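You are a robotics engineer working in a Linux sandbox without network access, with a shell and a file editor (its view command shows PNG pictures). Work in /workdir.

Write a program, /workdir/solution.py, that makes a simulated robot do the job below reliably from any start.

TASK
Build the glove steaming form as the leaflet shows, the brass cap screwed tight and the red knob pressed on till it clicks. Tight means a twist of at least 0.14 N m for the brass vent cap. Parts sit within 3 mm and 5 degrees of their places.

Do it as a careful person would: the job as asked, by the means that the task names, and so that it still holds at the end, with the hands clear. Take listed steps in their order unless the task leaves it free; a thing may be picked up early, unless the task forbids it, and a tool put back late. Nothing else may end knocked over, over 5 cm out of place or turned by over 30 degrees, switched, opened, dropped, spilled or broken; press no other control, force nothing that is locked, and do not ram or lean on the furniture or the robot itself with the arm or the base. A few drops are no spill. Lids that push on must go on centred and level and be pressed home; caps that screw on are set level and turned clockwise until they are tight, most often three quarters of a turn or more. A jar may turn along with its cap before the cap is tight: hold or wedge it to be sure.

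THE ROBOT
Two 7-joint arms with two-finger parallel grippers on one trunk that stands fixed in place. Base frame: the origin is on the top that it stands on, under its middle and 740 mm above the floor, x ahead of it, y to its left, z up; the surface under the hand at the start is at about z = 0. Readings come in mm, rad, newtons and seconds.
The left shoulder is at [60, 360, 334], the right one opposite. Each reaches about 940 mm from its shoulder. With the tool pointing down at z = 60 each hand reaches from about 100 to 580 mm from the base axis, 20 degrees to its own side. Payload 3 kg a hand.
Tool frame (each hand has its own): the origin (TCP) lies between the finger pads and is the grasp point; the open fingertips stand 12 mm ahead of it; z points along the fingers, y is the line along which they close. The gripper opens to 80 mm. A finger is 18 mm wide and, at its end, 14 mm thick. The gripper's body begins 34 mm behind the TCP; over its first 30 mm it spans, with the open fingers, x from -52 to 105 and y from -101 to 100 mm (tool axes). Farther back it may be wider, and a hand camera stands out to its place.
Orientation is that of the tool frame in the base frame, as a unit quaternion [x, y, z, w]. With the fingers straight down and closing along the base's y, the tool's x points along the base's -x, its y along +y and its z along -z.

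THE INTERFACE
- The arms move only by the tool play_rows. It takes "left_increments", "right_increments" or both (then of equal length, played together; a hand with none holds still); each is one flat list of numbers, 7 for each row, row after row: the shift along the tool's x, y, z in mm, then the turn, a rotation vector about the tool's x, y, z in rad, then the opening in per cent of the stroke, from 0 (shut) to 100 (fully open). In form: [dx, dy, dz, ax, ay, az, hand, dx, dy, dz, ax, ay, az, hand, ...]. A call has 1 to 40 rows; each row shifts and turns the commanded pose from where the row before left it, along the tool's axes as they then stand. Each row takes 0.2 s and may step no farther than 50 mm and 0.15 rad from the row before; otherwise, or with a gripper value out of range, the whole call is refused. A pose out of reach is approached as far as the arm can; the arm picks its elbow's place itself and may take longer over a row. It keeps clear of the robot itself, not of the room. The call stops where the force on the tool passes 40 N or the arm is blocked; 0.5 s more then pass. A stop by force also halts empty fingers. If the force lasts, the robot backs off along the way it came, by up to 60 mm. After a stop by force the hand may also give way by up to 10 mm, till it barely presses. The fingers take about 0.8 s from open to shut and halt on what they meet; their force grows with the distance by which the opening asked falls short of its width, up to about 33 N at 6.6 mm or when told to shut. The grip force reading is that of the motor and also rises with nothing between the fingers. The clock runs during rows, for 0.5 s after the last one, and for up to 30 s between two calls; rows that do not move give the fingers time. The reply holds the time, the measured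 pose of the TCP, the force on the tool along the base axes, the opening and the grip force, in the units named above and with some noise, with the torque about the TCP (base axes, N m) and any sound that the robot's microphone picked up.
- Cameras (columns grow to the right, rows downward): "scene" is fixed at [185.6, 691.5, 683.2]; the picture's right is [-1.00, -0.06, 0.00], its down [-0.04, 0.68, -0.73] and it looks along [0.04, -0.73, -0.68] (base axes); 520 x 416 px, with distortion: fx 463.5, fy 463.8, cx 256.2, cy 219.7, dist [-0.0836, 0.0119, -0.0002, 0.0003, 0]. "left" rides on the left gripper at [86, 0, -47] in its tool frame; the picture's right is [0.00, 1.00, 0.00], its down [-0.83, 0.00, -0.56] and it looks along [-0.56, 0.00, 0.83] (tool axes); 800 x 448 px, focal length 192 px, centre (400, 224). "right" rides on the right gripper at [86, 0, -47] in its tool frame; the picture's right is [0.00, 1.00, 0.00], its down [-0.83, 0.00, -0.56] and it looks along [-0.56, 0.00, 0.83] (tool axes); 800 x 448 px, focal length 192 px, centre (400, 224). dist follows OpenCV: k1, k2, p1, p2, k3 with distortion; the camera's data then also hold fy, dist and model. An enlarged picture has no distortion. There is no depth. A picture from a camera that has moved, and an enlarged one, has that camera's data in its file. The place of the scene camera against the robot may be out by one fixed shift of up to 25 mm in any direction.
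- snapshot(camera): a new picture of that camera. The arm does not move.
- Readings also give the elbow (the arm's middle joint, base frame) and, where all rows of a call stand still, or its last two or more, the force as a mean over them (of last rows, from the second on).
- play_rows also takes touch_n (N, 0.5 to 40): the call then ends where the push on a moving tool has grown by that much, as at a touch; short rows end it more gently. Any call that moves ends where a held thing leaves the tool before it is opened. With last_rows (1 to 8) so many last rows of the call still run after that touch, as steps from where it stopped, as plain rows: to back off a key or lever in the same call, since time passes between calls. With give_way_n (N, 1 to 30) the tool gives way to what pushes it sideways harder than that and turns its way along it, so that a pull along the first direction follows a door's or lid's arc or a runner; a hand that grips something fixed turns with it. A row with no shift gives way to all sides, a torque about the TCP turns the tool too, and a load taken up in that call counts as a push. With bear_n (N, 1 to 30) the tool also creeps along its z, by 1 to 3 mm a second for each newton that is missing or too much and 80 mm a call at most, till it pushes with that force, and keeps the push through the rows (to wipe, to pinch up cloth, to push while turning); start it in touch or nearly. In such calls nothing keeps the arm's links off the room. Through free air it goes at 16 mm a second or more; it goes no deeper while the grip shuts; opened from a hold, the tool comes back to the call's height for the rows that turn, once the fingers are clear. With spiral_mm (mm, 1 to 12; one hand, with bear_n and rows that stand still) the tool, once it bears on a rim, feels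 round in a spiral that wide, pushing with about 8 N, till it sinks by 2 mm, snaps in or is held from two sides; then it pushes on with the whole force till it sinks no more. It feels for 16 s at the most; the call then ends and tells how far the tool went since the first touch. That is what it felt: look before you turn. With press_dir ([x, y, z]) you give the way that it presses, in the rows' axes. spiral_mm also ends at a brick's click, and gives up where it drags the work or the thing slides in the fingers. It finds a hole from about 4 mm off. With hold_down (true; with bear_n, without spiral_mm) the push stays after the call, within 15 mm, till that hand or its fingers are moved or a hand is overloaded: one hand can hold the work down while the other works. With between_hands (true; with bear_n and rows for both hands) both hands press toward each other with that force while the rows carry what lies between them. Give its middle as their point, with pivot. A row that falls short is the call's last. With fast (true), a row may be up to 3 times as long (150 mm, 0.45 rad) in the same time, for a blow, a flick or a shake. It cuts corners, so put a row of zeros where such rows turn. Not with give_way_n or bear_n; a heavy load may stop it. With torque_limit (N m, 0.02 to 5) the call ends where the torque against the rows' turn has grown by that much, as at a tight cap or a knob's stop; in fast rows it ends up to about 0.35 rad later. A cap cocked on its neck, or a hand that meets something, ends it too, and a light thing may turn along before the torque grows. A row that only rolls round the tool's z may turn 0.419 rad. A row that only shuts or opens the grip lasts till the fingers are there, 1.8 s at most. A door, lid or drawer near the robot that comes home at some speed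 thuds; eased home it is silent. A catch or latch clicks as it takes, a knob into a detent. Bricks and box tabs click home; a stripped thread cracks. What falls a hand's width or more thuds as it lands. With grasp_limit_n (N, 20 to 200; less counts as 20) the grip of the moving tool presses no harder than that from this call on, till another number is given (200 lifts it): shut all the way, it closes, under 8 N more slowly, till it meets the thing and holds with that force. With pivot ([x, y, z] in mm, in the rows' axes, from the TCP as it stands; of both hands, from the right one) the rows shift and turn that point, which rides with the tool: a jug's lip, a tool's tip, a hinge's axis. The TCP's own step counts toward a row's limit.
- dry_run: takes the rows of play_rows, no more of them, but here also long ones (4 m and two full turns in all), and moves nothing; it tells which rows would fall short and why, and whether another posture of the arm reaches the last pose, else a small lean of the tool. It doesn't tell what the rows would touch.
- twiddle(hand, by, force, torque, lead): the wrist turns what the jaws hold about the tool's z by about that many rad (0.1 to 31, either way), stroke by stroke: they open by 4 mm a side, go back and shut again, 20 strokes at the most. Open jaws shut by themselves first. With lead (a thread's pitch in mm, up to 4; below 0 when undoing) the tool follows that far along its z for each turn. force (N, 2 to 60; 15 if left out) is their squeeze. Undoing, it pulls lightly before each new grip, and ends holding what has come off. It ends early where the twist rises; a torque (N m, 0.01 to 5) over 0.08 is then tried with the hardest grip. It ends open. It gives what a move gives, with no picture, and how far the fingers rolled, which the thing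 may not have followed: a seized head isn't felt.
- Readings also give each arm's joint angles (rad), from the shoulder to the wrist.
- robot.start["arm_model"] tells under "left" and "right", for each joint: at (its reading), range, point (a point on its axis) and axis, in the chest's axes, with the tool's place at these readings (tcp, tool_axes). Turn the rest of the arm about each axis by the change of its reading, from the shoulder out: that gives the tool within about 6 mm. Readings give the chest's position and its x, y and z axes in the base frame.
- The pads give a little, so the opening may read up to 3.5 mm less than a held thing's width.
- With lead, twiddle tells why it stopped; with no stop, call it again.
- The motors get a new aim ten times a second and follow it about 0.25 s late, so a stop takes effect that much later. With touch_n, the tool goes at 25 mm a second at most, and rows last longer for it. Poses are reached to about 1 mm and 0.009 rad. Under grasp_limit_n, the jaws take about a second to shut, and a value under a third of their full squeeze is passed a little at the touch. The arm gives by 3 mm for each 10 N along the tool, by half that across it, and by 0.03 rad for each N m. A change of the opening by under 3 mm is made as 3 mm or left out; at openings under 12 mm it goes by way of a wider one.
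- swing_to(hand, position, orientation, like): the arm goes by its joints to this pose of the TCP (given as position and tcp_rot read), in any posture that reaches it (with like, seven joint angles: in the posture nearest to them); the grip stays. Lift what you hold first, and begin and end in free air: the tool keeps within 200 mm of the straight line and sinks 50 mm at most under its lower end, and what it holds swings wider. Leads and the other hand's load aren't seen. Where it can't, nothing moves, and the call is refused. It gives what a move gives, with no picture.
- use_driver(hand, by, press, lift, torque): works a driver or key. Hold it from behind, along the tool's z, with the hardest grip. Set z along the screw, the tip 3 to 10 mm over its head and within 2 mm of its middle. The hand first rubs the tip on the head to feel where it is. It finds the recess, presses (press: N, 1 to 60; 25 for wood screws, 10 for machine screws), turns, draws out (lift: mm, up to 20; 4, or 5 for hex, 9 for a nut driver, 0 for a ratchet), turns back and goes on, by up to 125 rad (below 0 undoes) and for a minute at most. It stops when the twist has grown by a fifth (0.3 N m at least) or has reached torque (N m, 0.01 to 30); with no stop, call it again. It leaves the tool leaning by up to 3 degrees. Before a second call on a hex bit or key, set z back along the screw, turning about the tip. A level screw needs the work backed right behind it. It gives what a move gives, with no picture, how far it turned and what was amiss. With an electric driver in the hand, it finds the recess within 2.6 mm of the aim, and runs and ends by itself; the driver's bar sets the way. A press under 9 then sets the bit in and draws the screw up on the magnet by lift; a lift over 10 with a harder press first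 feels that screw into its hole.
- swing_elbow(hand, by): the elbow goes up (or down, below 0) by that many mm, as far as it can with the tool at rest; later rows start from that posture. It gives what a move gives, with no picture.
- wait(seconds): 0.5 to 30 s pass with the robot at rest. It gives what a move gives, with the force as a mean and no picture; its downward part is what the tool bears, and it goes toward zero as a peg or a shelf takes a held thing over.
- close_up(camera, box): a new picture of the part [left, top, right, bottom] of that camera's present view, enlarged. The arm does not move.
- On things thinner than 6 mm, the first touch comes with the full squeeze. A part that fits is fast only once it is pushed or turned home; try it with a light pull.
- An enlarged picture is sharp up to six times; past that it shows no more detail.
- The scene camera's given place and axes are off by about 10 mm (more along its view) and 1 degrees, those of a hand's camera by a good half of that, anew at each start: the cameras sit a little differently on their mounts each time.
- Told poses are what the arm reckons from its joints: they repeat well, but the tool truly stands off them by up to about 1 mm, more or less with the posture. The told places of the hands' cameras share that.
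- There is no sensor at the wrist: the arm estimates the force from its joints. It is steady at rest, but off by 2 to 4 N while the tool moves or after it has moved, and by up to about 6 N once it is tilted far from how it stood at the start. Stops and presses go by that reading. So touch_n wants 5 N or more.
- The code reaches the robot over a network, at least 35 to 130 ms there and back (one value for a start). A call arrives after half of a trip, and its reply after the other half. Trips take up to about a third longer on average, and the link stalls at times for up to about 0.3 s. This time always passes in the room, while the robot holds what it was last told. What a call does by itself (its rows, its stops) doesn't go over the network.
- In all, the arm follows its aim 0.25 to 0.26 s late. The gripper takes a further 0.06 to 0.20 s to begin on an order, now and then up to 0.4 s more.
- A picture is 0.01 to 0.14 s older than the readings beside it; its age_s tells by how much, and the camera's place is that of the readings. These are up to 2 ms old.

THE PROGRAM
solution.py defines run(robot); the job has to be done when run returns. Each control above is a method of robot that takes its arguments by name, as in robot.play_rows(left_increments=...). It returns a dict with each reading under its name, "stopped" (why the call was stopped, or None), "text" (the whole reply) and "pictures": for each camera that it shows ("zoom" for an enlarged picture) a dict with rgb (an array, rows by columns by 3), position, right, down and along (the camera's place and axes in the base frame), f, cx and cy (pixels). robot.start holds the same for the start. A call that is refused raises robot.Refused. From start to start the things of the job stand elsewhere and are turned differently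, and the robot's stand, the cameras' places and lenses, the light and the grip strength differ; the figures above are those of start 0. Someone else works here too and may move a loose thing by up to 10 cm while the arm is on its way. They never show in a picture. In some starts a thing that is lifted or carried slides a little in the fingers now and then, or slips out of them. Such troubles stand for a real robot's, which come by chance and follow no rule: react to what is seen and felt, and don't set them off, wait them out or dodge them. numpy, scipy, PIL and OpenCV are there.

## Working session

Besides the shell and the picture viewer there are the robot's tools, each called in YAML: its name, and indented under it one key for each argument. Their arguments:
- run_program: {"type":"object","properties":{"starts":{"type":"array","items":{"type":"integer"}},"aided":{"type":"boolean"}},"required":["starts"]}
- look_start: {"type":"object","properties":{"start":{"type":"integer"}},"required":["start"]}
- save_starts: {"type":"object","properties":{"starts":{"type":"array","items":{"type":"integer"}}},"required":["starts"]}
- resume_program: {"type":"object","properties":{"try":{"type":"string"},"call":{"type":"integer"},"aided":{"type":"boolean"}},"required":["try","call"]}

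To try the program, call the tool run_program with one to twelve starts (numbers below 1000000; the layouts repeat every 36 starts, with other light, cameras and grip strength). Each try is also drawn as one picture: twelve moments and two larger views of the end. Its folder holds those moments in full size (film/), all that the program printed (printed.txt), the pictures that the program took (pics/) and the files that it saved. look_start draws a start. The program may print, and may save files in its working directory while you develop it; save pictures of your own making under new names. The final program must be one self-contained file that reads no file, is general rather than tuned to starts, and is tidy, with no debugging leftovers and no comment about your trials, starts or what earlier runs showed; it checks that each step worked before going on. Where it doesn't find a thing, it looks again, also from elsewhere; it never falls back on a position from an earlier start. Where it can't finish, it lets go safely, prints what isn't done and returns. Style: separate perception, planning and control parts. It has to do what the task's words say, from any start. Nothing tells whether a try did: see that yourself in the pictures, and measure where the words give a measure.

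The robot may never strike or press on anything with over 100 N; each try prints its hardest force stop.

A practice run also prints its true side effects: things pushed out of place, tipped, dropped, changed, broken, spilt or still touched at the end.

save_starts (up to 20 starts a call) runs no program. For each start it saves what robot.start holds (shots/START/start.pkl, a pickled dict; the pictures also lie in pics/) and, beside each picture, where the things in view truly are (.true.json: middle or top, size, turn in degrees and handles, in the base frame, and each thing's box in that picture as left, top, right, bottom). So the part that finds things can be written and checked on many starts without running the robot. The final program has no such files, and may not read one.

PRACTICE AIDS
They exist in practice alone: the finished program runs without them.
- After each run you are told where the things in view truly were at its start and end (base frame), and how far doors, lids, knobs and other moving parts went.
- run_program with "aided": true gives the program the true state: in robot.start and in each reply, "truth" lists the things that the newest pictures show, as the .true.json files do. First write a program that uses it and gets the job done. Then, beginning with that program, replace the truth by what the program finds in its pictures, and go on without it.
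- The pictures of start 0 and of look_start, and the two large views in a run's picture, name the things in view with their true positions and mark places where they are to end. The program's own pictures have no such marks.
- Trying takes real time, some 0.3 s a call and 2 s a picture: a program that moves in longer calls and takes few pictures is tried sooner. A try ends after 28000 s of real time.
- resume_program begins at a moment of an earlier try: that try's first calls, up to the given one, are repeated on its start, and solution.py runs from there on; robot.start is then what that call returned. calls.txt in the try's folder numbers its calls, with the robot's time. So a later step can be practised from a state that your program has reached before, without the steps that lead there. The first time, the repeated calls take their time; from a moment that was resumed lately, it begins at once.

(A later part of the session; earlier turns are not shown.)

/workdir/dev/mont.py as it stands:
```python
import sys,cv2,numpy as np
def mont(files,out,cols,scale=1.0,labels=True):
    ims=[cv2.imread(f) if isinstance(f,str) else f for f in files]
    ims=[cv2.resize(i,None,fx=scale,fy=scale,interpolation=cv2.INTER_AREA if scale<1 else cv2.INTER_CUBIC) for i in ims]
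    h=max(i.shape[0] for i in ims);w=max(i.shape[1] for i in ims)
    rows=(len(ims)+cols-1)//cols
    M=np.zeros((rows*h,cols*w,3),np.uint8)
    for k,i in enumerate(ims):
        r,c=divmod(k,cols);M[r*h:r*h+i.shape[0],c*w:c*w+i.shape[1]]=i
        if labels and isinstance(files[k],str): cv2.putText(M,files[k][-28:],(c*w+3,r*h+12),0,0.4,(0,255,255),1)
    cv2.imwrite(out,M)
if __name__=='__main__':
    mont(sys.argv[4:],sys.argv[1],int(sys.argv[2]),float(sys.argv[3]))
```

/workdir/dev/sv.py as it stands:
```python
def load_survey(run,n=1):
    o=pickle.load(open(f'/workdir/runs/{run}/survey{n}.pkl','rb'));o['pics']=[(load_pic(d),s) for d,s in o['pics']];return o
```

```bash
cd /workdir; cat src/g_room.py; cat dev/hooks.py dev/sv.py dev/env.py dev/truth.py dev/log.sh; cat solution.py
```

```text
# =============================================================================
# Planning: clearance and ways for one arm
# =============================================================================

# The table, its far rim, the camera pole and the feet of the two arms.
FIXTURES = (solid((0, 0, -500), (4000, 4000, 1000)) + solid((1200, 0, 250), (1000, 4000, 500))
            + rod(0, 0, 0, 45, 110) + solid((-5, 0, 60), (90, 60, 50), 15) + solid((-16, 0, 92), (188, 54, 16), 6)
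            + solid((-98, 0, 477), (64, 64, 800), 32, rotation=turn(Y, -0.22)))
ARM_FEET = [part for y in (-360, 360) for part in
            rod(60, y, 0, 140, 156) + rod(60, y, 0, 390, 124) + solid((0, y, 12), (180, 220, 24), 15)]
ARM_KEEP_OUT = [part for y in (-355, 355) for part in rod(61, y, 0, 390, 198)]

# Spheres (x, y, z, radius) that cover the gripper's body and camera, in the tool's frame.
BODY_SPHERES = np.array(
    [(x, y, -41, 7) for x in (-13, 13) for y in np.linspace(-94, 94, 15)]
    + [(0, y, -56, 22) for y in np.linspace(-80, 80, 9)] + [(0, y, -80, 31) for y in np.linspace(-70, 70, 7)]
    + [(x, y, -93, 12) for x in (-14, 14) for y in (-89, 89)]
    + [(x, y, z, 8) for x in (-44, -32) for y in (-8, 8) for z in (-53, -73)]
    + [(91.7, y, -65.3, 17) for y in (-4, 4)] + [(70, 0, -78, 14), (52, 0, -86, 14), (35, 0, -94, 14)]
    + [(0, 0, -128, 45)] + [(-k, side * k, -130, 26) for k in (30, 50) for side in (-1, 1)], float)
JAW_SPHERES = np.array([(x, y, z, 4.5) for x in (-4.3, 4.3) for y in (4.5, 10) for z in (-1.5, 7.5)]
                       + [(x * side, y, z, r) for side in (-1, 1) for x, y, z, r in
                          ((4.5, 14.5, -10, 5.5), (5, 19.5, -18.5, 5.5), (4, 19.5, -28, 7))])
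NO_LOAD = np.zeros((0, 4))
FAR = 40.0          # a clearance beyond which more does not count


def jaw_spheres(opening):
    spheres = JAW_SPHERES + (0, opening / 2, 0, 0)
    return np.vstack([spheres, spheres * (1, -1, 1, 1)])


def load_spheres(shape, frame):
    """Spheres that outline a part held at a pose in the tool's frame."""
    edges = shape.edges[::max(1, len(shape.edges) // 30)]
    return np.c_[carry(frame, edges[:, :3]), edges[:, 6] + 1]


def arm_solids(arm, joints):
    """An arm with its gripper, as something to keep clear of."""
    links = arm.links(joints)
    tool = links[6] @ arm.tool
    solids = [part for centre, radius in zip(arm.spheres(links)[4:], ARM_SPHERES[4:, 4])
              for part in solid(centre, [2 * radius] * 3, radius, radius)]
    return solids + placed(tool, solid((0, 0, -70), (110, 204, 160), 20) + solid((70, 0, -75), (80, 30, 56)))


def gap(solids, centres, radii):
    if not len(radii):
        return np.full(centres.shape[:-2], FAR)
    return np.minimum((distance(solids, centres, FAR + radii.max()) - radii).min(-1), FAR)


def crowding(clearance, wanted):
    """A cost that rises as a clearance shrinks, and is infinite once it is gone."""
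    with np.errstate(invalid="ignore"):
        return np.where(clearance > 0, np.clip(1 - clearance / wanted, 0, 1) ** 2, np.inf)


class Room:
    """The free space of one arm among the given solids."""

    def __init__(self, arm, solids):
        self.arm, self.solids = arm, FIXTURES + solids

    def jaw_gap(self, tools, opening, load=NO_LOAD, more=()):
        spheres = np.vstack([jaw_spheres(opening), load])
        return gap(self.solids + ARM_FEET + list(more), carry(tools, spheres[:, :3]), spheres[:, 3])

    def body_gap(self, tools, more=()):
        centres = carry(tools, BODY_SPHERES[:, :3])
        return gap(self.solids + ARM_FEET + ARM_KEEP_OUT + list(more), centres, BODY_SPHERES[:, 3])

    def arm_gap(self, joints):
        """Clearance of the arm's links from the room, and of its far end from its own upper arm."""
        links = self.arm.links(joints)
        centres, radii = self.arm.spheres(links), ARM_SPHERES[:, 4]
        outer = np.r_[4:len(radii)]
        room = np.minimum(gap(self.solids, centres[..., outer, :], radii[outer]),
                          gap(ARM_FEET, centres[..., 15:, :], radii[15:]))
        large = BODY_SPHERES[BODY_SPHERES[:, 3] > 15]
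        far = np.concatenate([centres[..., -6:, :], carry(links[..., 6, :, :] @ self.arm.tool, large[:, :3])], -2)
        apart = np.linalg.norm(far[..., :, None, :] - centres[..., None, :9, :], axis=-1)
        own = (apart - np.r_[radii[-6:], large[:, 3]][:, None] - radii[:9]).min((-1, -2))
        return np.minimum(room, own)

    def blindness(self, eyes, point):
        """A cost for camera places that are too close to something, or from which a point is hidden."""
        rays = point + (eyes[:, None] - point) * np.linspace(0.1, 1, 16)[:, None]
        gaps = distance(self.solids, rays, FAR)
        return 2.0 * (gaps.min(1) < 1) + 6 * np.clip(1 - gaps[:, -1] / FAR, 0, 1) ** 2

    def strain(self, joints):
        """A cost for postures near a joint's end, stretched out or twisted."""
        slack = np.minimum(joints - self.arm.limits[:, 0], self.arm.limits[:, 1] - joints)
        cost = (3 * crowding(slack - 0.08, 0.45).sum(-1) + 3 * crowding(joints[..., 3] - 0.6, 0.4)
                + np.clip(joints[..., 0] - 1.0, 0, 0.2) * 3 + 0.15 * (np.abs(joints[..., 2]) + np.abs(joints[..., 4])))
        return np.nan_to_num(cost, nan=np.inf, posinf=np.inf)

    def reach(self, tools, moves=(), near=None):
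        """For each tool pose the cost of its best posture and that posture, such that the arm can
        go on from there through the moves (each a stack of tool poses, one for each of the first)."""
        joints = self.arm.postures(tools)
        cost = self.strain(joints)
        if near is not None:
            cost += 0.04 * np.nan_to_num(np.abs(joints - near).sum(-1))
        cost[cost > np.sort(cost, 1)[:, [29]]] = np.inf
        able = np.isfinite(cost)
        cost[able] += 2 * crowding(self.arm_gap(joints[able]) - 8, 30)
        order = np.argsort(cost, 1)[:, :5]
        joints, cost = np.take_along_axis(joints, order[..., None], 1), np.take_along_axis(cost, order, 1)
        rows, columns = np.nonzero(np.isfinite(cost))
        moved, worst = joints[rows, columns], np.zeros(len(rows))
        for targets in moves if len(rows) else ():
            before, moved = moved, self.arm.follow(moved, targets[rows])
            lost = ~(np.abs(moved - before).max(1) < 1.2)
            moved[lost] = before[lost]
            worst = np.maximum(worst, self.strain(moved) + 2 * crowding(self.arm_gap(moved) - 8, 30))
            worst[lost] = np.inf
        cost[rows, columns] = np.maximum(cost[rows, columns], worst) + 0.1 * cost[rows, columns]
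        best = cost.argmin(1)
        return cost.min(1), joints[np.arange(len(tools)), best]

    def swing_gap(self, joints, opening, load):
        tools = self.arm.forward(joints)
        return np.minimum(np.minimum(self.jaw_gap(tools, opening, load), self.body_gap(tools)), self.arm_gap(joints))

    def route(self, start, goal, opening, load=NO_LOAD):
        """Postures that lead from one posture to another, clear of everything; None if there are none."""
        ends = np.array([start, goal])
        random = np.random.default_rng(0)
        raised = [self.arm.follow(ends, shifted(self.arm.forward(ends), (0, 0, rise)), 10) for rise in (50, 110, 190, 280)]
        stops = np.vstack([ends] + raised + [(a + b) / 2 for a, b in raised])
        known = {}
        for scatter in (0.0, 0.3, 0.6, 1.0):
            if scatter:
                pairs = stops[random.integers(len(stops), size=(2, 60))]
                stops = np.vstack([stops, pairs.mean(0) + random.normal(0, scatter, (60, 7))])
            stops = stops[(self.arm.slack(stops) > 0.05) | (np.arange(len(stops)) < 2)]
            gaps = self.swing_gap(stops, opening, load)
            keep = (gaps > min(gaps[:2].min(), 20)) | (np.arange(len(stops)) < max(2, len(known) and count))
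            stops, gaps, count = stops[keep], gaps[keep], keep.sum()
            lengths = np.linalg.norm((stops[:, None] - stops) * (1, 1, 0.8, 0.8, 0.5, 0.5, 0.3), axis=2) + 0.3
            while True:
                for (a, b), clear in known.items():
                    if not clear:
                        lengths[a, b] = lengths[b, a] = np.inf
                before = dijkstra(lengths, indices=1, return_predecessors=True)[1]
                if before[0] < 0 or len(known) > 100 + 300 * scatter:
                    break
                way = [0]
                while way[-1] != 1:
                    way.append(before[way[-1]])
                for a, b in zip(way, way[1:]):
                    if (a, b) not in known:
                        known[a, b] = self._clear(stops[a], stops[b], gaps[a], gaps[b], opening, load)
                    if not known[a, b]:
                        break
                else:
                    return [q for a, b in zip(way, way[1:]) for q in self._split(stops[a], stops[b])]
        return None

    def _clear(self, first, last, first_gap, last_gap, opening, load):
        """Whether the arm keeps its distance all along a swing; near the ends it need only not get closer."""
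        travel = np.abs(last - first) @ (500, 500, 350, 400, 200, 220, 100) / 1.6
        shares = np.linspace(0, 1, int(travel / 18) + 3)[1:-1]
        wanted = np.minimum(22, np.minimum(first_gap - 1.5 + 0.08 * travel * shares, last_gap - 1.5 + 0.08 * travel * (1 - shares)))
        joints = first + shares[:, None] * (last - first)
        return all(np.all(self.swing_gap(joints[part], opening, load) > wanted[part])
                   for part in (np.s_[::5], np.s_[:]))

    def _split(self, first, last):
        """A swing, halved until each piece keeps near its straight line."""
        shares = np.linspace(0, 1, 9)[:, None]
        places = self.arm.forward(first + shares * (last - first))[:, :3, 3]
        bow = np.linalg.norm(places - places[0] - shares * (places[-1] - places[0]), axis=1).max()
        if bow < 110 and places[:, 2].min() > places[[0, -1], 2].min() - 25:
            return [last]
        return self._split(first, (first + last) / 2) + self._split((first + last) / 2, last)
# dev-only logging around the real program
import traceback,functools
DEG=np.array([1,1,1,57.3,57.3,57.3]);ST={'t':0,'n':0,'truth':{}}
_note=Hand._note
def note(s,r):
    ST['t']=r['time'];ST['F']=r[s.name+'_force'];ok=_note(s,r)
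    if s.stopped and 'as much as was asked' not in s.stopped or 'heard' in r['text']: print(f"    t={r['time']:.0f} {s.name[0]} {s.tool[:3,3].round()} F={ST['F']} w={s.width} heard={s.heard!r}",(s.stopped or '')[:90])
    return ok
Hand._note=note
_search=search
def search(shape,frame,axes,picture,steps,spread,others):
    f=_search(shape,frame,axes,picture,steps,spread,others);ST['n']+=1;who=sys._getframe(2).f_code.co_name
    d=difference(axes,f.frame@inverse(frame)@axes)*DEG
    print(f"    #{ST['n']} {who[4:]} {' '.join(f'{v:.1f}' for v in d)} s{f.share:.2f} n{f.count}")
    o=dict(shape=shape,frame=frame,axes=axes,steps=steps,spread=spread,others=others,who=who,found=f.frame,share=f.share)
    pickle.dump({**{k:v for k,v in o.items() if k!='shape'},'shape':(shape.solids,shape.edges),'pic':dump(picture)},open(f"s{ST['n']:03d}.pkl",'wb'))
    return f
def dump(p): return dict(png=cv2.imencode('.png',p.rgb.astype(np.uint8))[1],tool=p.tool,frame=p.frame,focal=p.focal,centre=p.centre)
def trace(cls,name,fmt=lambda r,*a:''):
    f=getattr(cls,name)
    @functools.wraps(f)
    def g(*a,**k):
        t=time.process_time();t0=ST['t'];r=f(*a,**k);print(f"t={t0:.0f}..{ST['t']:.0f} cpu {time.process_time()-t:.1f} {name}",fmt(r,*a));return r
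    setattr(cls,name,g)
tilt=lambda g:f'{np.degrees(np.arctan2(np.hypot(*g.tool[2,:2])*np.sign(g.tool[2,0]),-g.tool[2,2])):.0f}'
trace(Job,'plan',lambda r,*a:f'== {r[0].kind} {r[1].hand} tilt {tilt(r[1].grip)} cost {r[1].cost:.1f} final {r[1].goal.final}')
trace(Job,'pick',lambda r,j,*a:f'{r} w={j.active.width}');trace(Job,'lower',lambda r,*a:f'proud {r:.1f}');trace(Job,'screw');trace(Job,'press',lambda r,*a:r);trace(Job,'survey');trace(Job,'set_aside')
trace(Job,'see_seated',lambda r,j,h,p,s:f'{p.kind} {r:.1f}')
trace(Hand,'calibrate',lambda r,h:f'{r} {difference(MOUNT,h.mount)*DEG}')
_swing=Hand.swing
def swing(s,j,halvings=2):
    if halvings==1: print('    swing refused',end=' ')
    return _swing(s,j,halvings)
Hand.swing=swing
_can=Hand.can_reach
def can_reach(s,*T):
    ok=_can(s,*T)
    if not ok: print('    noreach',T[-1][:3,3],T[-1][:3,0],s.joints,s.robot.dry_run(**s._flat(s._steps(T,20.)))['text'][:200])
    return ok
Hand.can_reach=can_reach
_open=Hand.open_to
def open_to(s,w,**o):
    a=s.twist;_open(s,w,**o)
    if w==40: print(f'tw{a-s.twist:.2f}',end=' ')
Hand.open_to=open_to
_shot=Hand._shot
def shot(s,l,t,z):
    if not ST.get('aided'): return _shot(s,l,t,z)
    class R:
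        def close_up(_,**k):
            r=rob.close_up(**k)
            for x in r['truth']: ST['truth'][x['name'],tuple(x['centre'])]=x
            return r
    rob=s.robot;s.robot=R()
    try: return _shot(s,l,t,z)
    finally: s.robot=rob
Hand._shot=shot
_survey=Job.survey
def survey(j): ST['truth']={};_survey(j)
Job.survey=survey
_update=World.update
def update(w,pictures,wanted):
    ST['sv']=ST.get('sv',0)+1;T=list(ST['truth'].values())
    pickle.dump(dict(pics=[(dump(p),s) for p,s in pictures],truth=T,wanted=wanted,base=w.base and w.base.frame,mounted=[(t.kind,t.frame) for t in w.mounted]),open(f"survey{ST['sv']}.pkl",'wb'))
    if not (ST.get('aided') and USE_TRUTH):
        _update(w,pictures,wanted)
        print('  found',[(t.kind[:3],*t.middle.round().astype(int).tolist()) for t in w.loose],w.base and w.base.frame[:2,3]);return
    T,w.clutter=from_truth(T);w.move_base([t for t in T if t.kind=='base'][0].frame)
    w.loose=[t for t in T if t.kind!='base' and t.frame[2,3]<23]
World.update=update
_run=run
def run(robot):
    ST['aided']='truth' in robot.start;keep=sys.stdout;sys.stdout=open('log.txt','w',buffering=1)
    try: _run(robot)
    except Exception: print(traceback.format_exc()[-1500:]);print('EXC',file=keep)
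    finally: sys.stdout=keep
    L=open('log.txt').read().split('\n');print(' / '.join(l[l.find('Trying')+14:][:60] if 'Trying' in l else l[:150] for l in L if 'Trying' in l or l.startswith(('Stopped','The '))))
def load_survey(run,n=1):
    o=pickle.load(open(f'/workdir/runs/{run}/survey{n}.pkl','rb'));o['pics']=[(load_pic(d),s) for d,s in o['pics']];return o
import sys,glob,pickle,time,os
sys.path.insert(0,'/workdir/dev')
for _f in sorted(glob.glob('/workdir/src/*.py')): exec(compile(open(_f).read(),_f,'exec'))
from mont import mont
np.set_printoptions(precision=2,suppress=True,linewidth=170)
def overlay(pic,shape,frame,others=(),scale=1.0,im=None):
    if im is None: im=cv2.resize(pic.rgb[...,::-1].astype(np.uint8),None,fx=scale,fy=scale,interpolation=cv2.INTER_CUBIC)
    pts,tan=visible_edges(shape,frame,pic,others)
    if not len(pts): return im
    px,n=pic.across(carry(frame,pts),tan@frame[:3,:3].T)
    d,w=find_edges(pic,px,n,2)
    for p,dd,ww in zip(px,d,w):
        cv2.circle(im,tuple(np.round(((p+.5)*scale-.5)*8).astype(int)),10,(0,255,0) if abs(dd)<1.3 and ww>.3 else (255,0,255),-1,cv2.LINE_AA,3)
    return im
def load_pic(d):
    p=Picture.__new__(Picture);rgb=cv2.imdecode(d['png'],1)
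    Picture.__init__(p,dict(right=X,down=Y,along=Z,f=d['focal'],cx=d['centre'][0]+.5,cy=d['centre'][1]+.5,rgb=rgb),np.zeros(3),np.eye(4));p.tool,p.frame=d['tool'],d['frame'];return p
def load_fit(run,n):
    o=pickle.load(open(f'/workdir/runs/{run}/s{n:03d}.pkl','rb'));o['shape']=Shape(o['shape'][0],[o['shape'][1]]);o['pic']=load_pic(o['pic']);return o
KIND={'glove form base':'base','cuff block':'cuff','palm plate':'palm','valve knob':'knob','brass vent cap':'cap','thick thumb':'thumb','finger rack':'rack'}
def from_truth(T):
    things=[];clutter=[]
    for t in T:
        k=KIND.get(t['name'],t['name']);F=pose([*t['centre'][:2],t['foot_top_z'][0]*(t['foot_top_z'][0]>2)],turn(Z,np.radians(t['yaw'])))
        if k not in SHAPES: clutter+=solid(t['centre'],t['size'],rotation=F[:3,:3]);continue
        if k=='palm': F=F@pose([13,0,0])
        if t['tilt']>80: F=F@pose([0,0,t['size'][0]/2],turn(Z,1.5*np.pi)@turn(Y,np.pi/2))@pose([0,0,-t['size'][2]/2])
        things.append(Thing(k,F))
    return things,clutter
#!/bin/bash
# short view of a run's log: only poor or large fits, and the steps
python - "$@" <<'PY'
import sys,re
for d in sys.argv[1:]:
    out=[]
    for l in open(f'/workdir/runs/{d}/log.txt'):
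        l=l.rstrip();m=re.search(r'#(\d+) (\w*) (.*) s([\d.]+) n(\d+)',l)
        if m:
            v=[abs(float(x)) for x in m[3].split()]
            if float(m[4])<.62 or max(v)>2.2: out.append(l.strip())
            elif l.startswith('tw'): out.append(l.split('#')[0].strip())
        elif re.search(r'calibrate True|pick True|see_seated \w.* -?[01]\.|lower proud -?0\.',l): continue
        else: out.append(re.sub(r't=(\d+)\.\.(\d+) cpu [\d.]+ ',r'@\2 ',l.strip()).replace('final True','').replace('plan == ','\n  ').replace(' finger',''))
    print('##',d,' | '.join(out)[:3500])
PY
USE_TRUTH=True
exec(open('/workdir/dev/env.py').read());exec(open('/workdir/dev/truth.py').read());exec(compile(open('/workdir/dev/hooks.py').read(),'hooks','exec'))
```

run_program:
  starts: [0,1,3,4,6,7,8,9]
  aided: true

```text
start 0: the program ran to its end; ended at 775 s after 492 calls; force stops 1, the hardest at 40 N; side effects: none; picture: runs/024_start0/film.png
truly, at the start (base frame, mm): glove form base middle [295.0, -100.0, 49.0], turned -90.0 degrees; cuff block middle [191.0, 151.0, 23.0], turned -142.0 degrees; palm plate middle [140.0, -7.0, 41.0], turned -130.0 degrees; medium finger middle [347.0, -454.0, 46.0], turned -94.0 degrees; long finger middle [361.0, -274.0, 53.0], turned -94.0 degrees; medium finger middle [354.0, -364.0, 46.0], turned -94.0 degrees; short finger middle [443.0, -549.0, 31.0], turned -54.0 degrees; thick thumb middle [444.0, -173.0, 11.0], turned 97.0 degrees; valve knob middle [229.0, -409.0, 9.0], turned 34.0 degrees; brass vent cap middle [150.0, -432.0, 8.0], turned -171.0 degrees; banded glove pair middle [582.0, -585.0, 30.0], turned -91.0 degrees; banded glove pair middle [590.0, -429.0, 30.0], turned -86.0 degrees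; banded glove pair middle [577.0, -578.0, 10.0], turned -97.0 degrees; banded glove pair middle [591.0, -430.0, 10.0], turned -84.0 degrees; leaflet middle [529.0, 196.0, 133.0], turned -102.0 degrees; finger rack middle [354.0, -364.0, 11.0], turned -94.0 degrees
truly, at the end (base frame, mm): glove form base middle [295.0, -100.0, 49.0], turned -90.0 degrees; palm plate middle [345.0, -88.0, 110.0], turned -90.0 degrees; medium finger middle [345.0, -111.0, 175.0], turned 11.0 degrees; long finger middle [345.0, -90.0, 182.0], turned -161.0 degrees; medium finger middle [345.0, -70.0, 175.0], turned -73.0 degrees; short finger middle [344.0, -130.0, 166.0], turned 31.0 degrees; thick thumb middle [345.0, -46.0, 128.0], turned 15.0 degrees; valve knob middle [255.0, -31.0, 41.0], turned -30.0 degrees
The form is built.

start 1: the program ran to its end; ended at 573 s after 404 calls; force stops 0; side effects: none; picture: runs/024_start1/film.png
truly, at the start (base frame, mm): glove form base middle [203.0, 101.0, 49.0], turned 179.0 degrees; cuff block middle [242.0, 379.0, 23.0], turned 70.0 degrees; palm plate middle [186.0, 259.0, 41.0], turned 153.0 degrees; medium finger middle [410.0, -333.0, 46.0], turned -93.0 degrees; short finger middle [329.0, 58.0, 31.0], turned 28.0 degrees; thick thumb middle [322.0, -58.0, 11.0], turned -55.0 degrees; valve knob middle [427.0, 58.0, 9.0], turned 149.0 degrees; leaflet middle [455.0, 410.0, 133.0], turned -98.0 degrees; banded glove pair middle [590.0, -279.0, 30.0], turned -86.0 degrees; banded glove pair middle [582.0, -436.0, 30.0], turned -91.0 degrees; banded glove pair middle [591.0, -281.0, 10.0], turned -84.0 degrees; banded glove pair middle [577.0, -429.0, 10.0], turned -97.0 degrees; finger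 rack middle [415.0, -243.0, 11.0], turned -93.0 degrees
truly, at the end (base frame, mm): glove form base middle [203.0, 101.0, 49.0], turned 179.0 degrees; cuff block middle [201.0, 51.0, 47.0], turned 179.0 degrees; palm plate middle [214.0, 51.0, 110.0], turned 179.0 degrees; medium finger middle [191.0, 52.0, 175.0], turned -136.0 degrees; long finger middle [212.0, 51.0, 182.0], turned -75.0 degrees; medium finger middle [231.0, 51.0, 175.0], turned -105.0 degrees; short finger middle [171.0, 52.0, 166.0], turned 15.0 degrees; thick thumb middle [256.0, 50.0, 128.0], turned -100.0 degrees; valve knob middle [271.0, 139.0, 41.0], turned -166.0 degrees; brass vent cap middle [135.0, 142.0, 38.0], turned -26.0 degrees
The form is built.

start 3: the program ran to its end; ended at 615 s after 423 calls; force stops 0; side effects: none; picture: runs/024_start3/film.png
truly, at the start (base frame, mm): glove form base middle [300.0, 56.0, 49.0], turned 171.0 degrees; cuff block middle [78.0, 102.0, 23.0], turned -179.0 degrees; palm plate middle [342.0, 311.0, 41.0], turned 100.0 degrees; medium finger middle [364.0, -323.0, 46.0], turned -83.0 degrees; long finger middle [341.0, -144.0, 53.0], turned -83.0 degrees; medium finger middle [352.0, -233.0, 46.0], turned -83.0 degrees; short finger middle [275.0, -74.0, 31.0], turned -93.0 degrees; thick thumb middle [139.0, 5.0, 11.0], turned -61.0 degrees; brass vent cap middle [155.0, -91.0, 8.0], turned 137.0 degrees; leaflet middle [543.0, 246.0, 133.0], turned -83.0 degrees; banded glove pair middle [540.0, -279.0, 30.0], turned -86.0 degrees; banded glove pair middle [541.0, -281.0, 10.0], turned -84.0 degrees; finger rack middle [352.0, -233.0, 11.0], turned -83.0 degrees; banded glove pair middle [532.0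, -436.0, 30.0], turned -91.0 degrees; banded glove pair middle [527.0, -429.0, 10.0], turned -97.0 degrees
truly, at the end (base frame, mm): glove form base middle [299.0, 57.0, 49.0], turned 171.0 degrees; cuff block middle [292.0, 7.0, 47.0], turned 171.0 degrees; palm plate middle [305.0, 5.0, 110.0], turned 171.0 degrees; medium finger middle [283.0, 9.0, 175.0], turned -143.0 degrees; long finger middle [303.0, 5.0, 182.0], turned -142.0 degrees; medium finger middle [322.0, 3.0, 175.0], turned -71.0 degrees; short finger middle [263.0, 11.0, 166.0], turned -50.0 degrees; brass vent cap middle [238.0, 106.0, 38.0], turned 147.0 degrees
The form is built.

start 4: the program ran to its end; ended at 542 s after 380 calls; force stops 0; side effects: none; picture: runs/024_start4/film.png
truly, at the start (base frame, mm): glove form base middle [307.0, 149.0, 49.0], turned -79.0 degrees; cuff block middle [205.0, 309.0, 23.0], turned -31.0 degrees; palm plate middle [117.0, 119.0, 41.0], turned 88.0 degrees; medium finger middle [439.0, -213.0, 46.0], turned -91.0 degrees; long finger middle [442.0, -33.0, 53.0], turned -91.0 degrees; medium finger middle [441.0, -123.0, 46.0], turned -91.0 degrees; short finger middle [287.0, -114.0, 31.0], turned 78.0 degrees; thick thumb middle [322.0, -52.0, 11.0], turned -153.0 degrees; valve knob middle [480.0, 32.0, 9.0], turned 106.0 degrees; brass vent cap middle [195.0, -351.0, 8.0], turned -117.0 degrees; leaflet middle [575.0, 334.0, 133.0], turned -92.0 degrees; banded glove pair middle [590.0, -229.0, 30.0], turned -86.0 degrees; finger rack middle [441.0, -123.0, 11.0], turned -91.0 degrees; banded glove pair middle [591.0, -231.0, 10.0], turned -84.0 degrees; banded glove pair middle [582.0, -386.0, 30.0], turned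 -91.0 degrees; banded glove pair middle [577.0, -379.0, 10.0], turned -97.0 degrees
truly, at the end (base frame, mm): glove form base middle [307.0, 149.0, 49.0], turned -79.0 degrees; cuff block middle [356.0, 159.0, 47.0], turned -79.0 degrees; palm plate middle [354.0, 171.0, 110.0], turned -79.0 degrees; medium finger middle [358.0, 149.0, 175.0], turned -97.0 degrees; long finger middle [355.0, 169.0, 182.0], turned -109.0 degrees; medium finger middle [351.0, 189.0, 175.0], turned -63.0 degrees; short finger middle [362.0, 130.0, 166.0], turned 85.0 degrees; thick thumb middle [346.0, 212.0, 128.0], turned -4.0 degrees; valve knob middle [255.0, 209.0, 41.0], turned 146.0 degrees; brass vent cap middle [280.0, 75.0, 38.0], turned 175.0 degrees
The form is built.

start 6: the program ran to its end; ended at 539 s after 385 calls; force stops 0; side effects: none; picture: runs/024_start6/film.png
truly, at the start (base frame, mm): glove form base middle [251.0, -26.0, 49.0], turned 155.0 degrees; cuff block middle [90.0, 137.0, 23.0], turned -156.0 degrees; palm plate middle [402.0, 127.0, 41.0], turned -15.0 degrees; medium finger middle [273.0, -358.0, 46.0], turned -102.0 degrees; long finger middle [309.0, -181.0, 53.0], turned -102.0 degrees; medium finger middle [291.0, -269.0, 46.0], turned -102.0 degrees; short finger middle [186.0, -164.0, 31.0], turned -149.0 degrees; thick thumb middle [455.0, -34.0, 11.0], turned 122.0 degrees; valve knob middle [413.0, -362.0, 9.0], turned 168.0 degrees; brass vent cap middle [337.0, -443.0, 8.0], turned 106.0 degrees; banded glove pair middle [590.0, -379.0, 30.0], turned -86.0 degrees; banded glove pair middle [582.0, -535.0, 30.0], turned -91.0 degrees; banded glove pair middle [577.0, -528.0, 10.0], turned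 -97.0 degrees; banded glove pair middle [591.0, -380.0, 10.0], turned -84.0 degrees; leaflet middle [606.0, 237.0, 133.0], turned -91.0 degrees; finger rack middle [291.0, -269.0, 11.0], turned -102.0 degrees
truly, at the end (base frame, mm): glove form base middle [251.0, -25.0, 49.0], turned 155.0 degrees; cuff block middle [230.0, -71.0, 47.0], turned 155.0 degrees; palm plate middle [242.0, -76.0, 110.0], turned 155.0 degrees; medium finger middle [221.0, -66.0, 175.0], turned -161.0 degrees; long finger middle [240.0, -76.0, 182.0], turned -70.0 degrees; medium finger middle [257.0, -83.0, 175.0], turned 52.0 degrees; short finger middle [203.0, -58.0, 166.0], turned -54.0 degrees; thick thumb middle [280.0, -93.0, 128.0], turned -115.0 degrees; valve knob middle [330.0, -18.0, 41.0], turned 170.0 degrees; brass vent cap middle [207.0, 40.0, 38.0], turned 170.0 degrees
The form is built.

start 7: the program ran to its end; ended at 627 s after 421 calls; force stops 0; side effects: none; picture: runs/024_start7/film.png
truly, at the start (base frame, mm): glove form base middle [233.0, 78.0, 49.0], turned -92.0 degrees; cuff block middle [59.0, 197.0, 23.0], turned 149.0 degrees; palm plate middle [256.0, 276.0, 41.0], turned 69.0 degrees; medium finger middle [439.0, -177.0, 46.0], turned -78.0 degrees; long finger middle [401.0, -1.0, 53.0], turned -78.0 degrees; medium finger middle [420.0, -89.0, 46.0], turned -78.0 degrees; short finger middle [388.0, 162.0, 31.0], turned 40.0 degrees; thick thumb middle [217.0, -325.0, 11.0], turned -42.0 degrees; valve knob middle [347.0, -317.0, 9.0], turned -127.0 degrees; brass vent cap middle [259.0, -111.0, 8.0], turned 156.0 degrees; banded glove pair middle [590.0, -229.0, 30.0], turned -86.0 degrees; leaflet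 middle [520.0, 410.0, 133.0], turned -86.0 degrees; banded glove pair middle [591.0, -230.0, 10.0], turned -84.0 degrees; finger rack middle [420.0, -89.0, 11.0], turned -78.0 degrees; banded glove pair middle [582.0, -385.0, 30.0], turned -91.0 degrees; banded glove pair middle [577.0, -378.0, 10.0], turned -97.0 degrees
truly, at the end (base frame, mm): glove form base middle [232.0, 79.0, 49.0], turned -92.0 degrees; cuff block middle [283.0, 77.0, 47.0], turned -92.0 degrees; palm plate middle [283.0, 90.0, 110.0], turned -92.0 degrees; medium finger middle [282.0, 68.0, 175.0], turned 20.0 degrees; long finger middle [283.0, 87.0, 182.0], turned -75.0 degrees; medium finger middle [283.0, 107.0, 175.0], turned 102.0 degrees; short finger middle [281.0, 48.0, 166.0], turned 28.0 degrees; thick thumb middle [284.0, 132.0, 128.0], turned 1.0 degrees; valve knob middle [194.0, 148.0, 41.0], turned -62.0 degrees; brass vent cap middle [190.0, 12.0, 38.0], turned 124.0 degrees
The form is built.

start 8: the program ran to its end; ended at 601 s after 395 calls; force stops 0; side effects: none; picture: runs/024_start8/film.png
truly, at the start (base frame, mm): glove form base middle [164.0, 114.0, 49.0], turned 85.0 degrees; cuff block middle [251.0, -150.0, 23.0], turned 86.0 degrees; palm plate middle [385.0, 69.0, 41.0], turned -138.0 degrees; medium finger middle [267.0, -412.0, 46.0], turned -96.0 degrees; long finger middle [285.0, -233.0, 53.0], turned -96.0 degrees; medium finger middle [276.0, -323.0, 46.0], turned -96.0 degrees; short finger middle [361.0, -98.0, 31.0], turned 31.0 degrees; thick thumb middle [498.0, -198.0, 11.0], turned -73.0 degrees; valve knob middle [94.0, -234.0, 9.0], turned -77.0 degrees; brass vent cap middle [123.0, -61.0,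 8.0], turned -176.0 degrees; leaflet middle [555.0, 227.0, 133.0], turned -87.0 degrees; banded glove pair middle [590.0, -329.0, 30.0], turned -86.0 degrees; banded glove pair middle [591.0, -330.0, 10.0], turned -84.0 degrees; finger rack middle [276.0, -323.0, 11.0], turned -96.0 degrees; banded glove pair middle [582.0, -485.0, 30.0], turned -91.0 degrees; banded glove pair middle [577.0, -478.0, 10.0], turned -97.0 degrees
truly, at the end (base frame, mm): glove form base middle [164.0, 114.0, 49.0], turned 85.0 degrees; cuff block middle [114.0, 118.0, 47.0], turned 85.0 degrees; palm plate middle [113.0, 106.0, 110.0], turned 85.0 degrees; medium finger middle [114.0, 128.0, 175.0], turned 175.0 degrees; long finger middle [113.0, 108.0, 182.0], turned -154.0 degrees; medium finger middle [111.0, 89.0, 175.0], turned 116.0 degrees; short finger middle [116.0, 148.0, 166.0], turned 24.0 degrees; thick thumb middle [109.0, 65.0, 128.0], turned -170.0 degrees; valve knob middle [198.0, 43.0, 41.0], turned 160.0 degrees; brass vent cap middle [210.0, 178.0, 38.0], turned -170.0 degrees
The form is built.

start 9: the program ran to its end; ended at 479 s after 255 calls; force stops 0; side effects: none; picture: runs/024_start9/film.png
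truly, at the start (base frame, mm): glove form base middle [272.0, 113.0, 49.0], turned 65.0 degrees; cuff block middle [58.0, -164.0, 23.0], turned -36.0 degrees; palm plate middle [331.0, -105.0, 41.0], turned 113.0 degrees; medium finger middle [374.0, -566.0, 46.0], turned -87.0 degrees; long finger middle [365.0, -386.0, 53.0], turned -87.0 degrees; medium finger middle [369.0, -476.0, 46.0], turned -87.0 degrees; short finger middle [269.0, -401.0, 31.0], turned -162.0 degrees; thick thumb middle [276.0, -342.0, 11.0], turned 53.0 degrees; valve knob middle [232.0, -620.0, 9.0], turned -143.0 degrees; brass vent cap middle [303.0, -256.0, 8.0], turned -21.0 degrees; leaflet middle [591.0, -2.0, 133.0], turned -92.0 degrees; finger rack middle [369.0, -476.0, 11.0], turned -87.0 degrees; banded glove pair middle [590.0, -529.0, 30.0], turned -86.0 degrees; banded glove pair middle [591.0, -530.0, 10.0], turned -84.0 degrees; banded glove pair middle [582.0, -685.0, 30.0], turned -91.0 degrees; banded glove pair middle [577.0, -678.0, 10.0], turned -97.0 degrees
truly, at the end (base frame, mm): glove form base middle [272.0, 113.0, 49.0], turned 65.0 degrees; cuff block middle [58.0, -164.0, 23.0], turned -36.0 degrees; palm plate middle [331.0, -105.0, 41.0], turned 113.0 degrees; medium finger middle [374.0, -566.0, 46.0], turned -87.0 degrees; long finger middle [365.0, -386.0, 53.0], turned -87.0 degrees; medium finger middle [369.0, -476.0, 46.0], turned -87.0 degrees; short finger middle [269.0, -401.0, 31.0], turned -162.0 degrees; thick thumb middle [276.0, -342.0, 11.0], turned 53.0 degrees
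the cap is not where it was. / the cap is not where it was. / there is no clear way for the left arm. / there is no clear way for the left arm. / there is no clear way for the left arm. / there is no clear way for the left arm. / there is no clear way for the left arm. / there is no clear way for the left arm. / there is no clear way for the left arm. / Stopped: there is no clear way for the left arm. Not done: cuff, palm, thumb, short finger, medium finger, medium finger, long finger.
```

```bash
cd /workdir; awk '{if($2>m)m=$2; if($3>l)l=$3}END{print m,l}' /tmp/mem.log; tail -2 /tmp/mem.log; dev/log.sh 024_start0 024_start9 024_start1 024_start7
```

```text
1252 1.37
23:51:49 356 0.04 2
23:51:59 353 0.03 1
## 024_start0 @24 survey | @24 
  cap right tilt 55 cost 11.2 final False | #1  0.0 0.3 0.0 0.0 0.0 -0.0 s0.53 n17 | tw0.00 @89 set_aside | @89 
  cap left tilt 0 cost 2.9  | @129 lower proud 4.9 | tw0.00 | #11 seated 0.1 -0.2 4.4 -0.1 0.3 0.0 s0.78 n35 | @135 see_seated cap 4.4 | tw0.01     t=325 l [ 255. -168.   45.] F=[0.0, 0.9, 0.1] w=43.4 heard='' the twist at the wrist rose to the torque asked for | tw0.09     t=345 l [ 255. -168.   45.] F=[1.2, 0.4, -0.6] w=42.4 heard='' the twist at the wrist rose to the torque asked for | tw0.16     t=365 l [ 255. -167.   46.] F=[1.5, 0.7, 1.2] w=42.4 heard='' the twist at the wrist rose to the torque asked for | tw0.14     t=385 l [ 255. -167.   45.] F=[0.2, 0.6, 0.2] w=42.4 heard='' the twist at the wrist rose to the torque asked for | tw0.18 @392 screw | @393 
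  knob left tilt -15 cost 4.0  | noreach [ 230.34 -408.49   15.34] [ 0.8   0.54 -0.26] [ 0.55  1.55  1.63  1.18 -1.37  1.42 -0.92] left hand would fall short: row 1, 2, 3, 4, 5, 6, 7, 8, 9 (row 1: the arm would meet the other arm; short by 20.0 mm and 0.017 rad; another posture of the arm reaches the last pose) | @404 pick False w=80.0 | @404 
  knob left tilt -15 cost 4.0  | noreach [ 230.1  -408.47   17.72] [ 0.8   0.54 -0.26] [ 0.6   1.61  1.54  1.07 -1.4   1.43 -0.87] left hand would fall short: row 1, 2, 3 (row 1: the arm would meet the other arm; short by 18.0 mm and 0.035 rad; another posture of the arm reaches the last pose) | @412 pick False w=80.0 | @412 
  knob left tilt 15 cost 4.2  | noreach [ 229.66 -408.85   15.13] [-0.91 -0.31  0.26] [ 0.72  1.49  1.4   0.86 -1.38  1.37  1.43] left hand would fall short: row 1, 2, 3, 4, 5, 6 (row 1: the arm would meet the other arm; short by 19.0 mm and 0.087 rad; another posture of the arm reaches the last pose) | @423 pick False w=80.0 | @423 
  knob left tilt 15 cost 4.5  | noreach [ 229.82 -408.59   17.58] [-0.91 -0.31  0.26] [ 0.75  1.42  1.25  0.84 -1.25  1.3   1.76] left hand would fall short: row 1, 2, 3, 4, 5, 6 (row 1: the arm would meet the other arm; short by 19.0 mm and 0.052 rad; another posture of the arm reaches the last pose) | @434 pick False w=80.0 | @434 
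  knob left tilt 30 cost 4.7  | t=480 l [255. -32.  63.] F=[-3.5, 9.6, 30.0] w=0.0 heard='snap' | @482 press True | @483 
  cuff right tilt 0 cost 3.4  | #29 held -1.6 0.0 4.2 0.1 1.5 0.1 s0.92 n72 | @532 lower proud 1.0 | @536 
  palm right tilt 30 cost 2.2  | @564 lower proud 27.8 | t=570 r [344. -95. 137.] F=[1.0, 3.0, 0.3] w=24.0 heard='' stopped in row 8 (right hand): it sank and bears again, or is held from two sides; the com | @574 
  thumb right tilt 60 cost 2.5  | #47 form -0.1 0.3 0.1 0.0 0.0 0.1 s0.52 n94 | @607 lower proud 15.3 | t=611 r [343. -38. 141.] F=[1.5, 2.4, 5.1] w=20.9 heard='' stopped in row 8 (right hand): it sank and bears again, or is held from two sides; the com | @614 
  short right tilt 15 cost 1.2  | @647 
  medium right tilt 45 cost 2.1  | @678 
  medium left tilt 0 cost 1.1  | @719 
  long left tilt 0 cost 1.6  | #73 held 0.3 -0.7 0.9 -0.2 -0.2 -0.0 s0.38 n21 | #74 held 0.3 -0.3 -0.1 0.1 0.2 -0.0 s0.40 n17 | #76 held 0.0 -0.1 -0.1 0.1 0.0 -0.0 s0.28 n10 | @746 lower proud 14.5 | t=765 l [347. -93. 216.] F=[0.4, -0.2, 0.8] w=16.4 heard='' stopped in row 8 (left hand): the force on the tool passed its limit at 40 N (the readings | The form is built.
## 024_start9 @23 survey | @23 
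  cap left tilt 0 cost 3.2  | #1  0.1 -0.1 -0.0 0.0 -0.0 0.0 s0.08 n4 | Trying again: the cap is not where it was. | @54 survey | @54 
  cap right tilt 45 cost 3.2  | #2  0.2 -0.1 -0.0 0.0 -0.0 -0.0 s0.47 n22 | Trying again: the cap is not where it was. | @74 survey | @74 
  cap left tilt 0 cost 2.5  | @99 lower proud 4.7 | tw-0.02 | #9 seated 0.1 0.1 4.0 -0.4 0.2 -0.0 s0.70 n33 | @114 see_seated cap 4.0 | tw-0.01     t=271 r [337. 158.  45.] F=[-0.7, -1.7, 1.5] w=42.5 heard='' the twist at the wrist rose to the torque asked for | tw0.34 @279 screw | @280 
  knob right tilt 30 cost 2.7  | @311 lower proud 1.4 | #17 form -0.0 -0.3 -0.3 -0.0 0.0 -0.3 s0.53 n113 | t=324 r [280.  33.  62.] F=[-2.0, -8.7, 26.8] w=0.0 heard='snap' | @325 press True | @327 
  cuff left tilt 0 cost 3.7 final False | Trying again: there is no clear way for the left arm. | @347 
  cuff left tilt 0 cost 8.0  | Trying again: there is no clear way for the left arm. | @351 
  cuff left tilt 0 cost 8.0  | Trying again: there is no clear way for the left arm. | @374 survey | @374 
  cuff left tilt 0 cost 3.7 final False | Trying again: there is no clear way for the left arm. | @392 
  cuff left tilt 0 cost 3.0 final False | Trying again: there is no clear way for the left arm. | @408 
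  cuff left tilt 0 cost 3.0 final False | Trying again: there is no clear way for the left arm. | @442 survey | @442 
  cuff left tilt 0 cost 3.7 final False | Trying again: there is no clear way for the left arm. | @460 
  cuff left tilt 0 cost 3.0 final False | Stopped: there is no clear way for the left arm. Not done: cuff, palm, thumb, short, medium, medium, long.
## 024_start1 @25 survey | @25 
  cap right tilt 15 cost 3.7  | #3 held -0.4 0.2 0.5 -0.1 0.2 -0.0 s0.45 n15 | #5 held -0.3 0.0 0.1 -0.1 0.5 -0.0 s0.59 n19 | @57 lower proud 3.6 | tw0.01 | #7 seated 0.1 -0.3 4.3 0.4 0.3 -0.0 s0.77 n36 | @64 see_seated cap 4.3 | tw0.00     t=253 r [136. 144.  45.] F=[-1.8, -0.6, 0.7] w=42.3 heard='' the twist at the wrist rose to the torque asked for | tw0.25 @261 screw | @262 
  knob right tilt 0 cost 0.4  | @287 lower proud 1.5 | t=299 r [272. 140.  63.] F=[-4.4, -12.1, 28.8] w=0.0 heard='snap' | @300 press True | @301 
  cuff right tilt -15 cost 6.0  | noreach [242.82 378.51  42.9 ] [ 0.91 -0.33 -0.26] [ 0.53  1.59  1.47  1.23 -1.32  1.4  -1.11] right hand would fall short: row 1, 2 (row 1: the arm would meet the other arm; short by 15.0 mm and 0.035 rad; another posture of the arm reaches the last pose) | @312 pick False w=79.7 | @312 
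  cuff right tilt 30 cost 6.4  | @366 
  palm right tilt -15 cost 1.8  | @396 
  thumb left tilt -52 cost 3.4  | #37 form 0.9 -1.3 -0.2 -0.0 0.0 -0.3 s0.50 n110 | @437 
  short left tilt 30 cost 1.4  | @469 
  medium left tilt 0 cost 2.0  | @502 
  medium left tilt 15 cost 1.4  | @536 
  long left tilt 45 cost 1.9  | #65 form -0.6 -1.2 -0.1 -0.0 -0.0 1.1 s0.48 n127 | #67 form -0.5 0.1 -0.2 -0.0 0.0 -0.0 s0.51 n230 | @568 see_seated long 2.0 | The form is built.
## 024_start7 @25 survey | @25 
  cap left tilt 0 cost 2.6  | @58 lower proud 4.8 | tw0.00 | #7 seated 0.1 -0.2 3.9 0.1 0.2 -0.0 s0.83 n40 | @64 see_seated cap 3.9 | tw-0.04     t=262 l [191.  12.  46.] F=[-0.4, 0.5, -0.8] w=42.3 heard='' the twist at the wrist rose to the torque asked for | tw0.18 @269 screw | @270 
  knob right tilt 37 cost 3.5  | t=322 r [194. 148.  62.] F=[-1.1, -11.1, 28.0] w=0.0 heard='snap' | @323 press True | @325 
  cuff right tilt 45 cost 4.3  | @362 
  palm right tilt 0 cost 0.7  | @397 
  thumb left tilt 130 cost 4.8 final False | @447 set_aside | @447 
  thumb right tilt -52 cost 3.9  | #37  3.1 -0.1 0.1 -0.0 -0.0 0.1 s0.88 n69 | @460 pick False w=79.8 | @460 
  thumb right tilt -52 cost 3.1  | @492 
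  short right tilt 0 cost 0.3  | @522 
  medium right tilt 0 cost 1.0  | @555 
  medium right tilt 0 cost 0.4  | @592 
  long right tilt 0 cost 1.2  | The form is built.
```

```bash
cd /workdir; export OMP_NUM_THREADS=1 OPENBLAS_NUM_THREADS=1; cat > dev/t_sv0.py <<'E'
exec(open('/workdir/dev/env.py').read());exec(open('/workdir/dev/sv.py').read())
rows=[]
for r in sys.argv[1:]:
    o=load_survey(r,1)
    P=sorted([p for p,s in o['pics']],key=lambda p:p.eye[1])
    rows.append(np.hstack([cv2.resize(p.rgb[...,::-1],(480,269),interpolation=cv2.INTER_AREA) for p in P[::-1]]))
cv2.imwrite('dev/m.png',np.vstack(rows))
E
python dev/t_sv0.py 024_start0 024_start1 024_start3 024_start4; cp dev/m.png dev/m1.png; python dev/t_sv0.py 024_start6 024_start7 024_start8 024_start9
```

```text
(no output)
```

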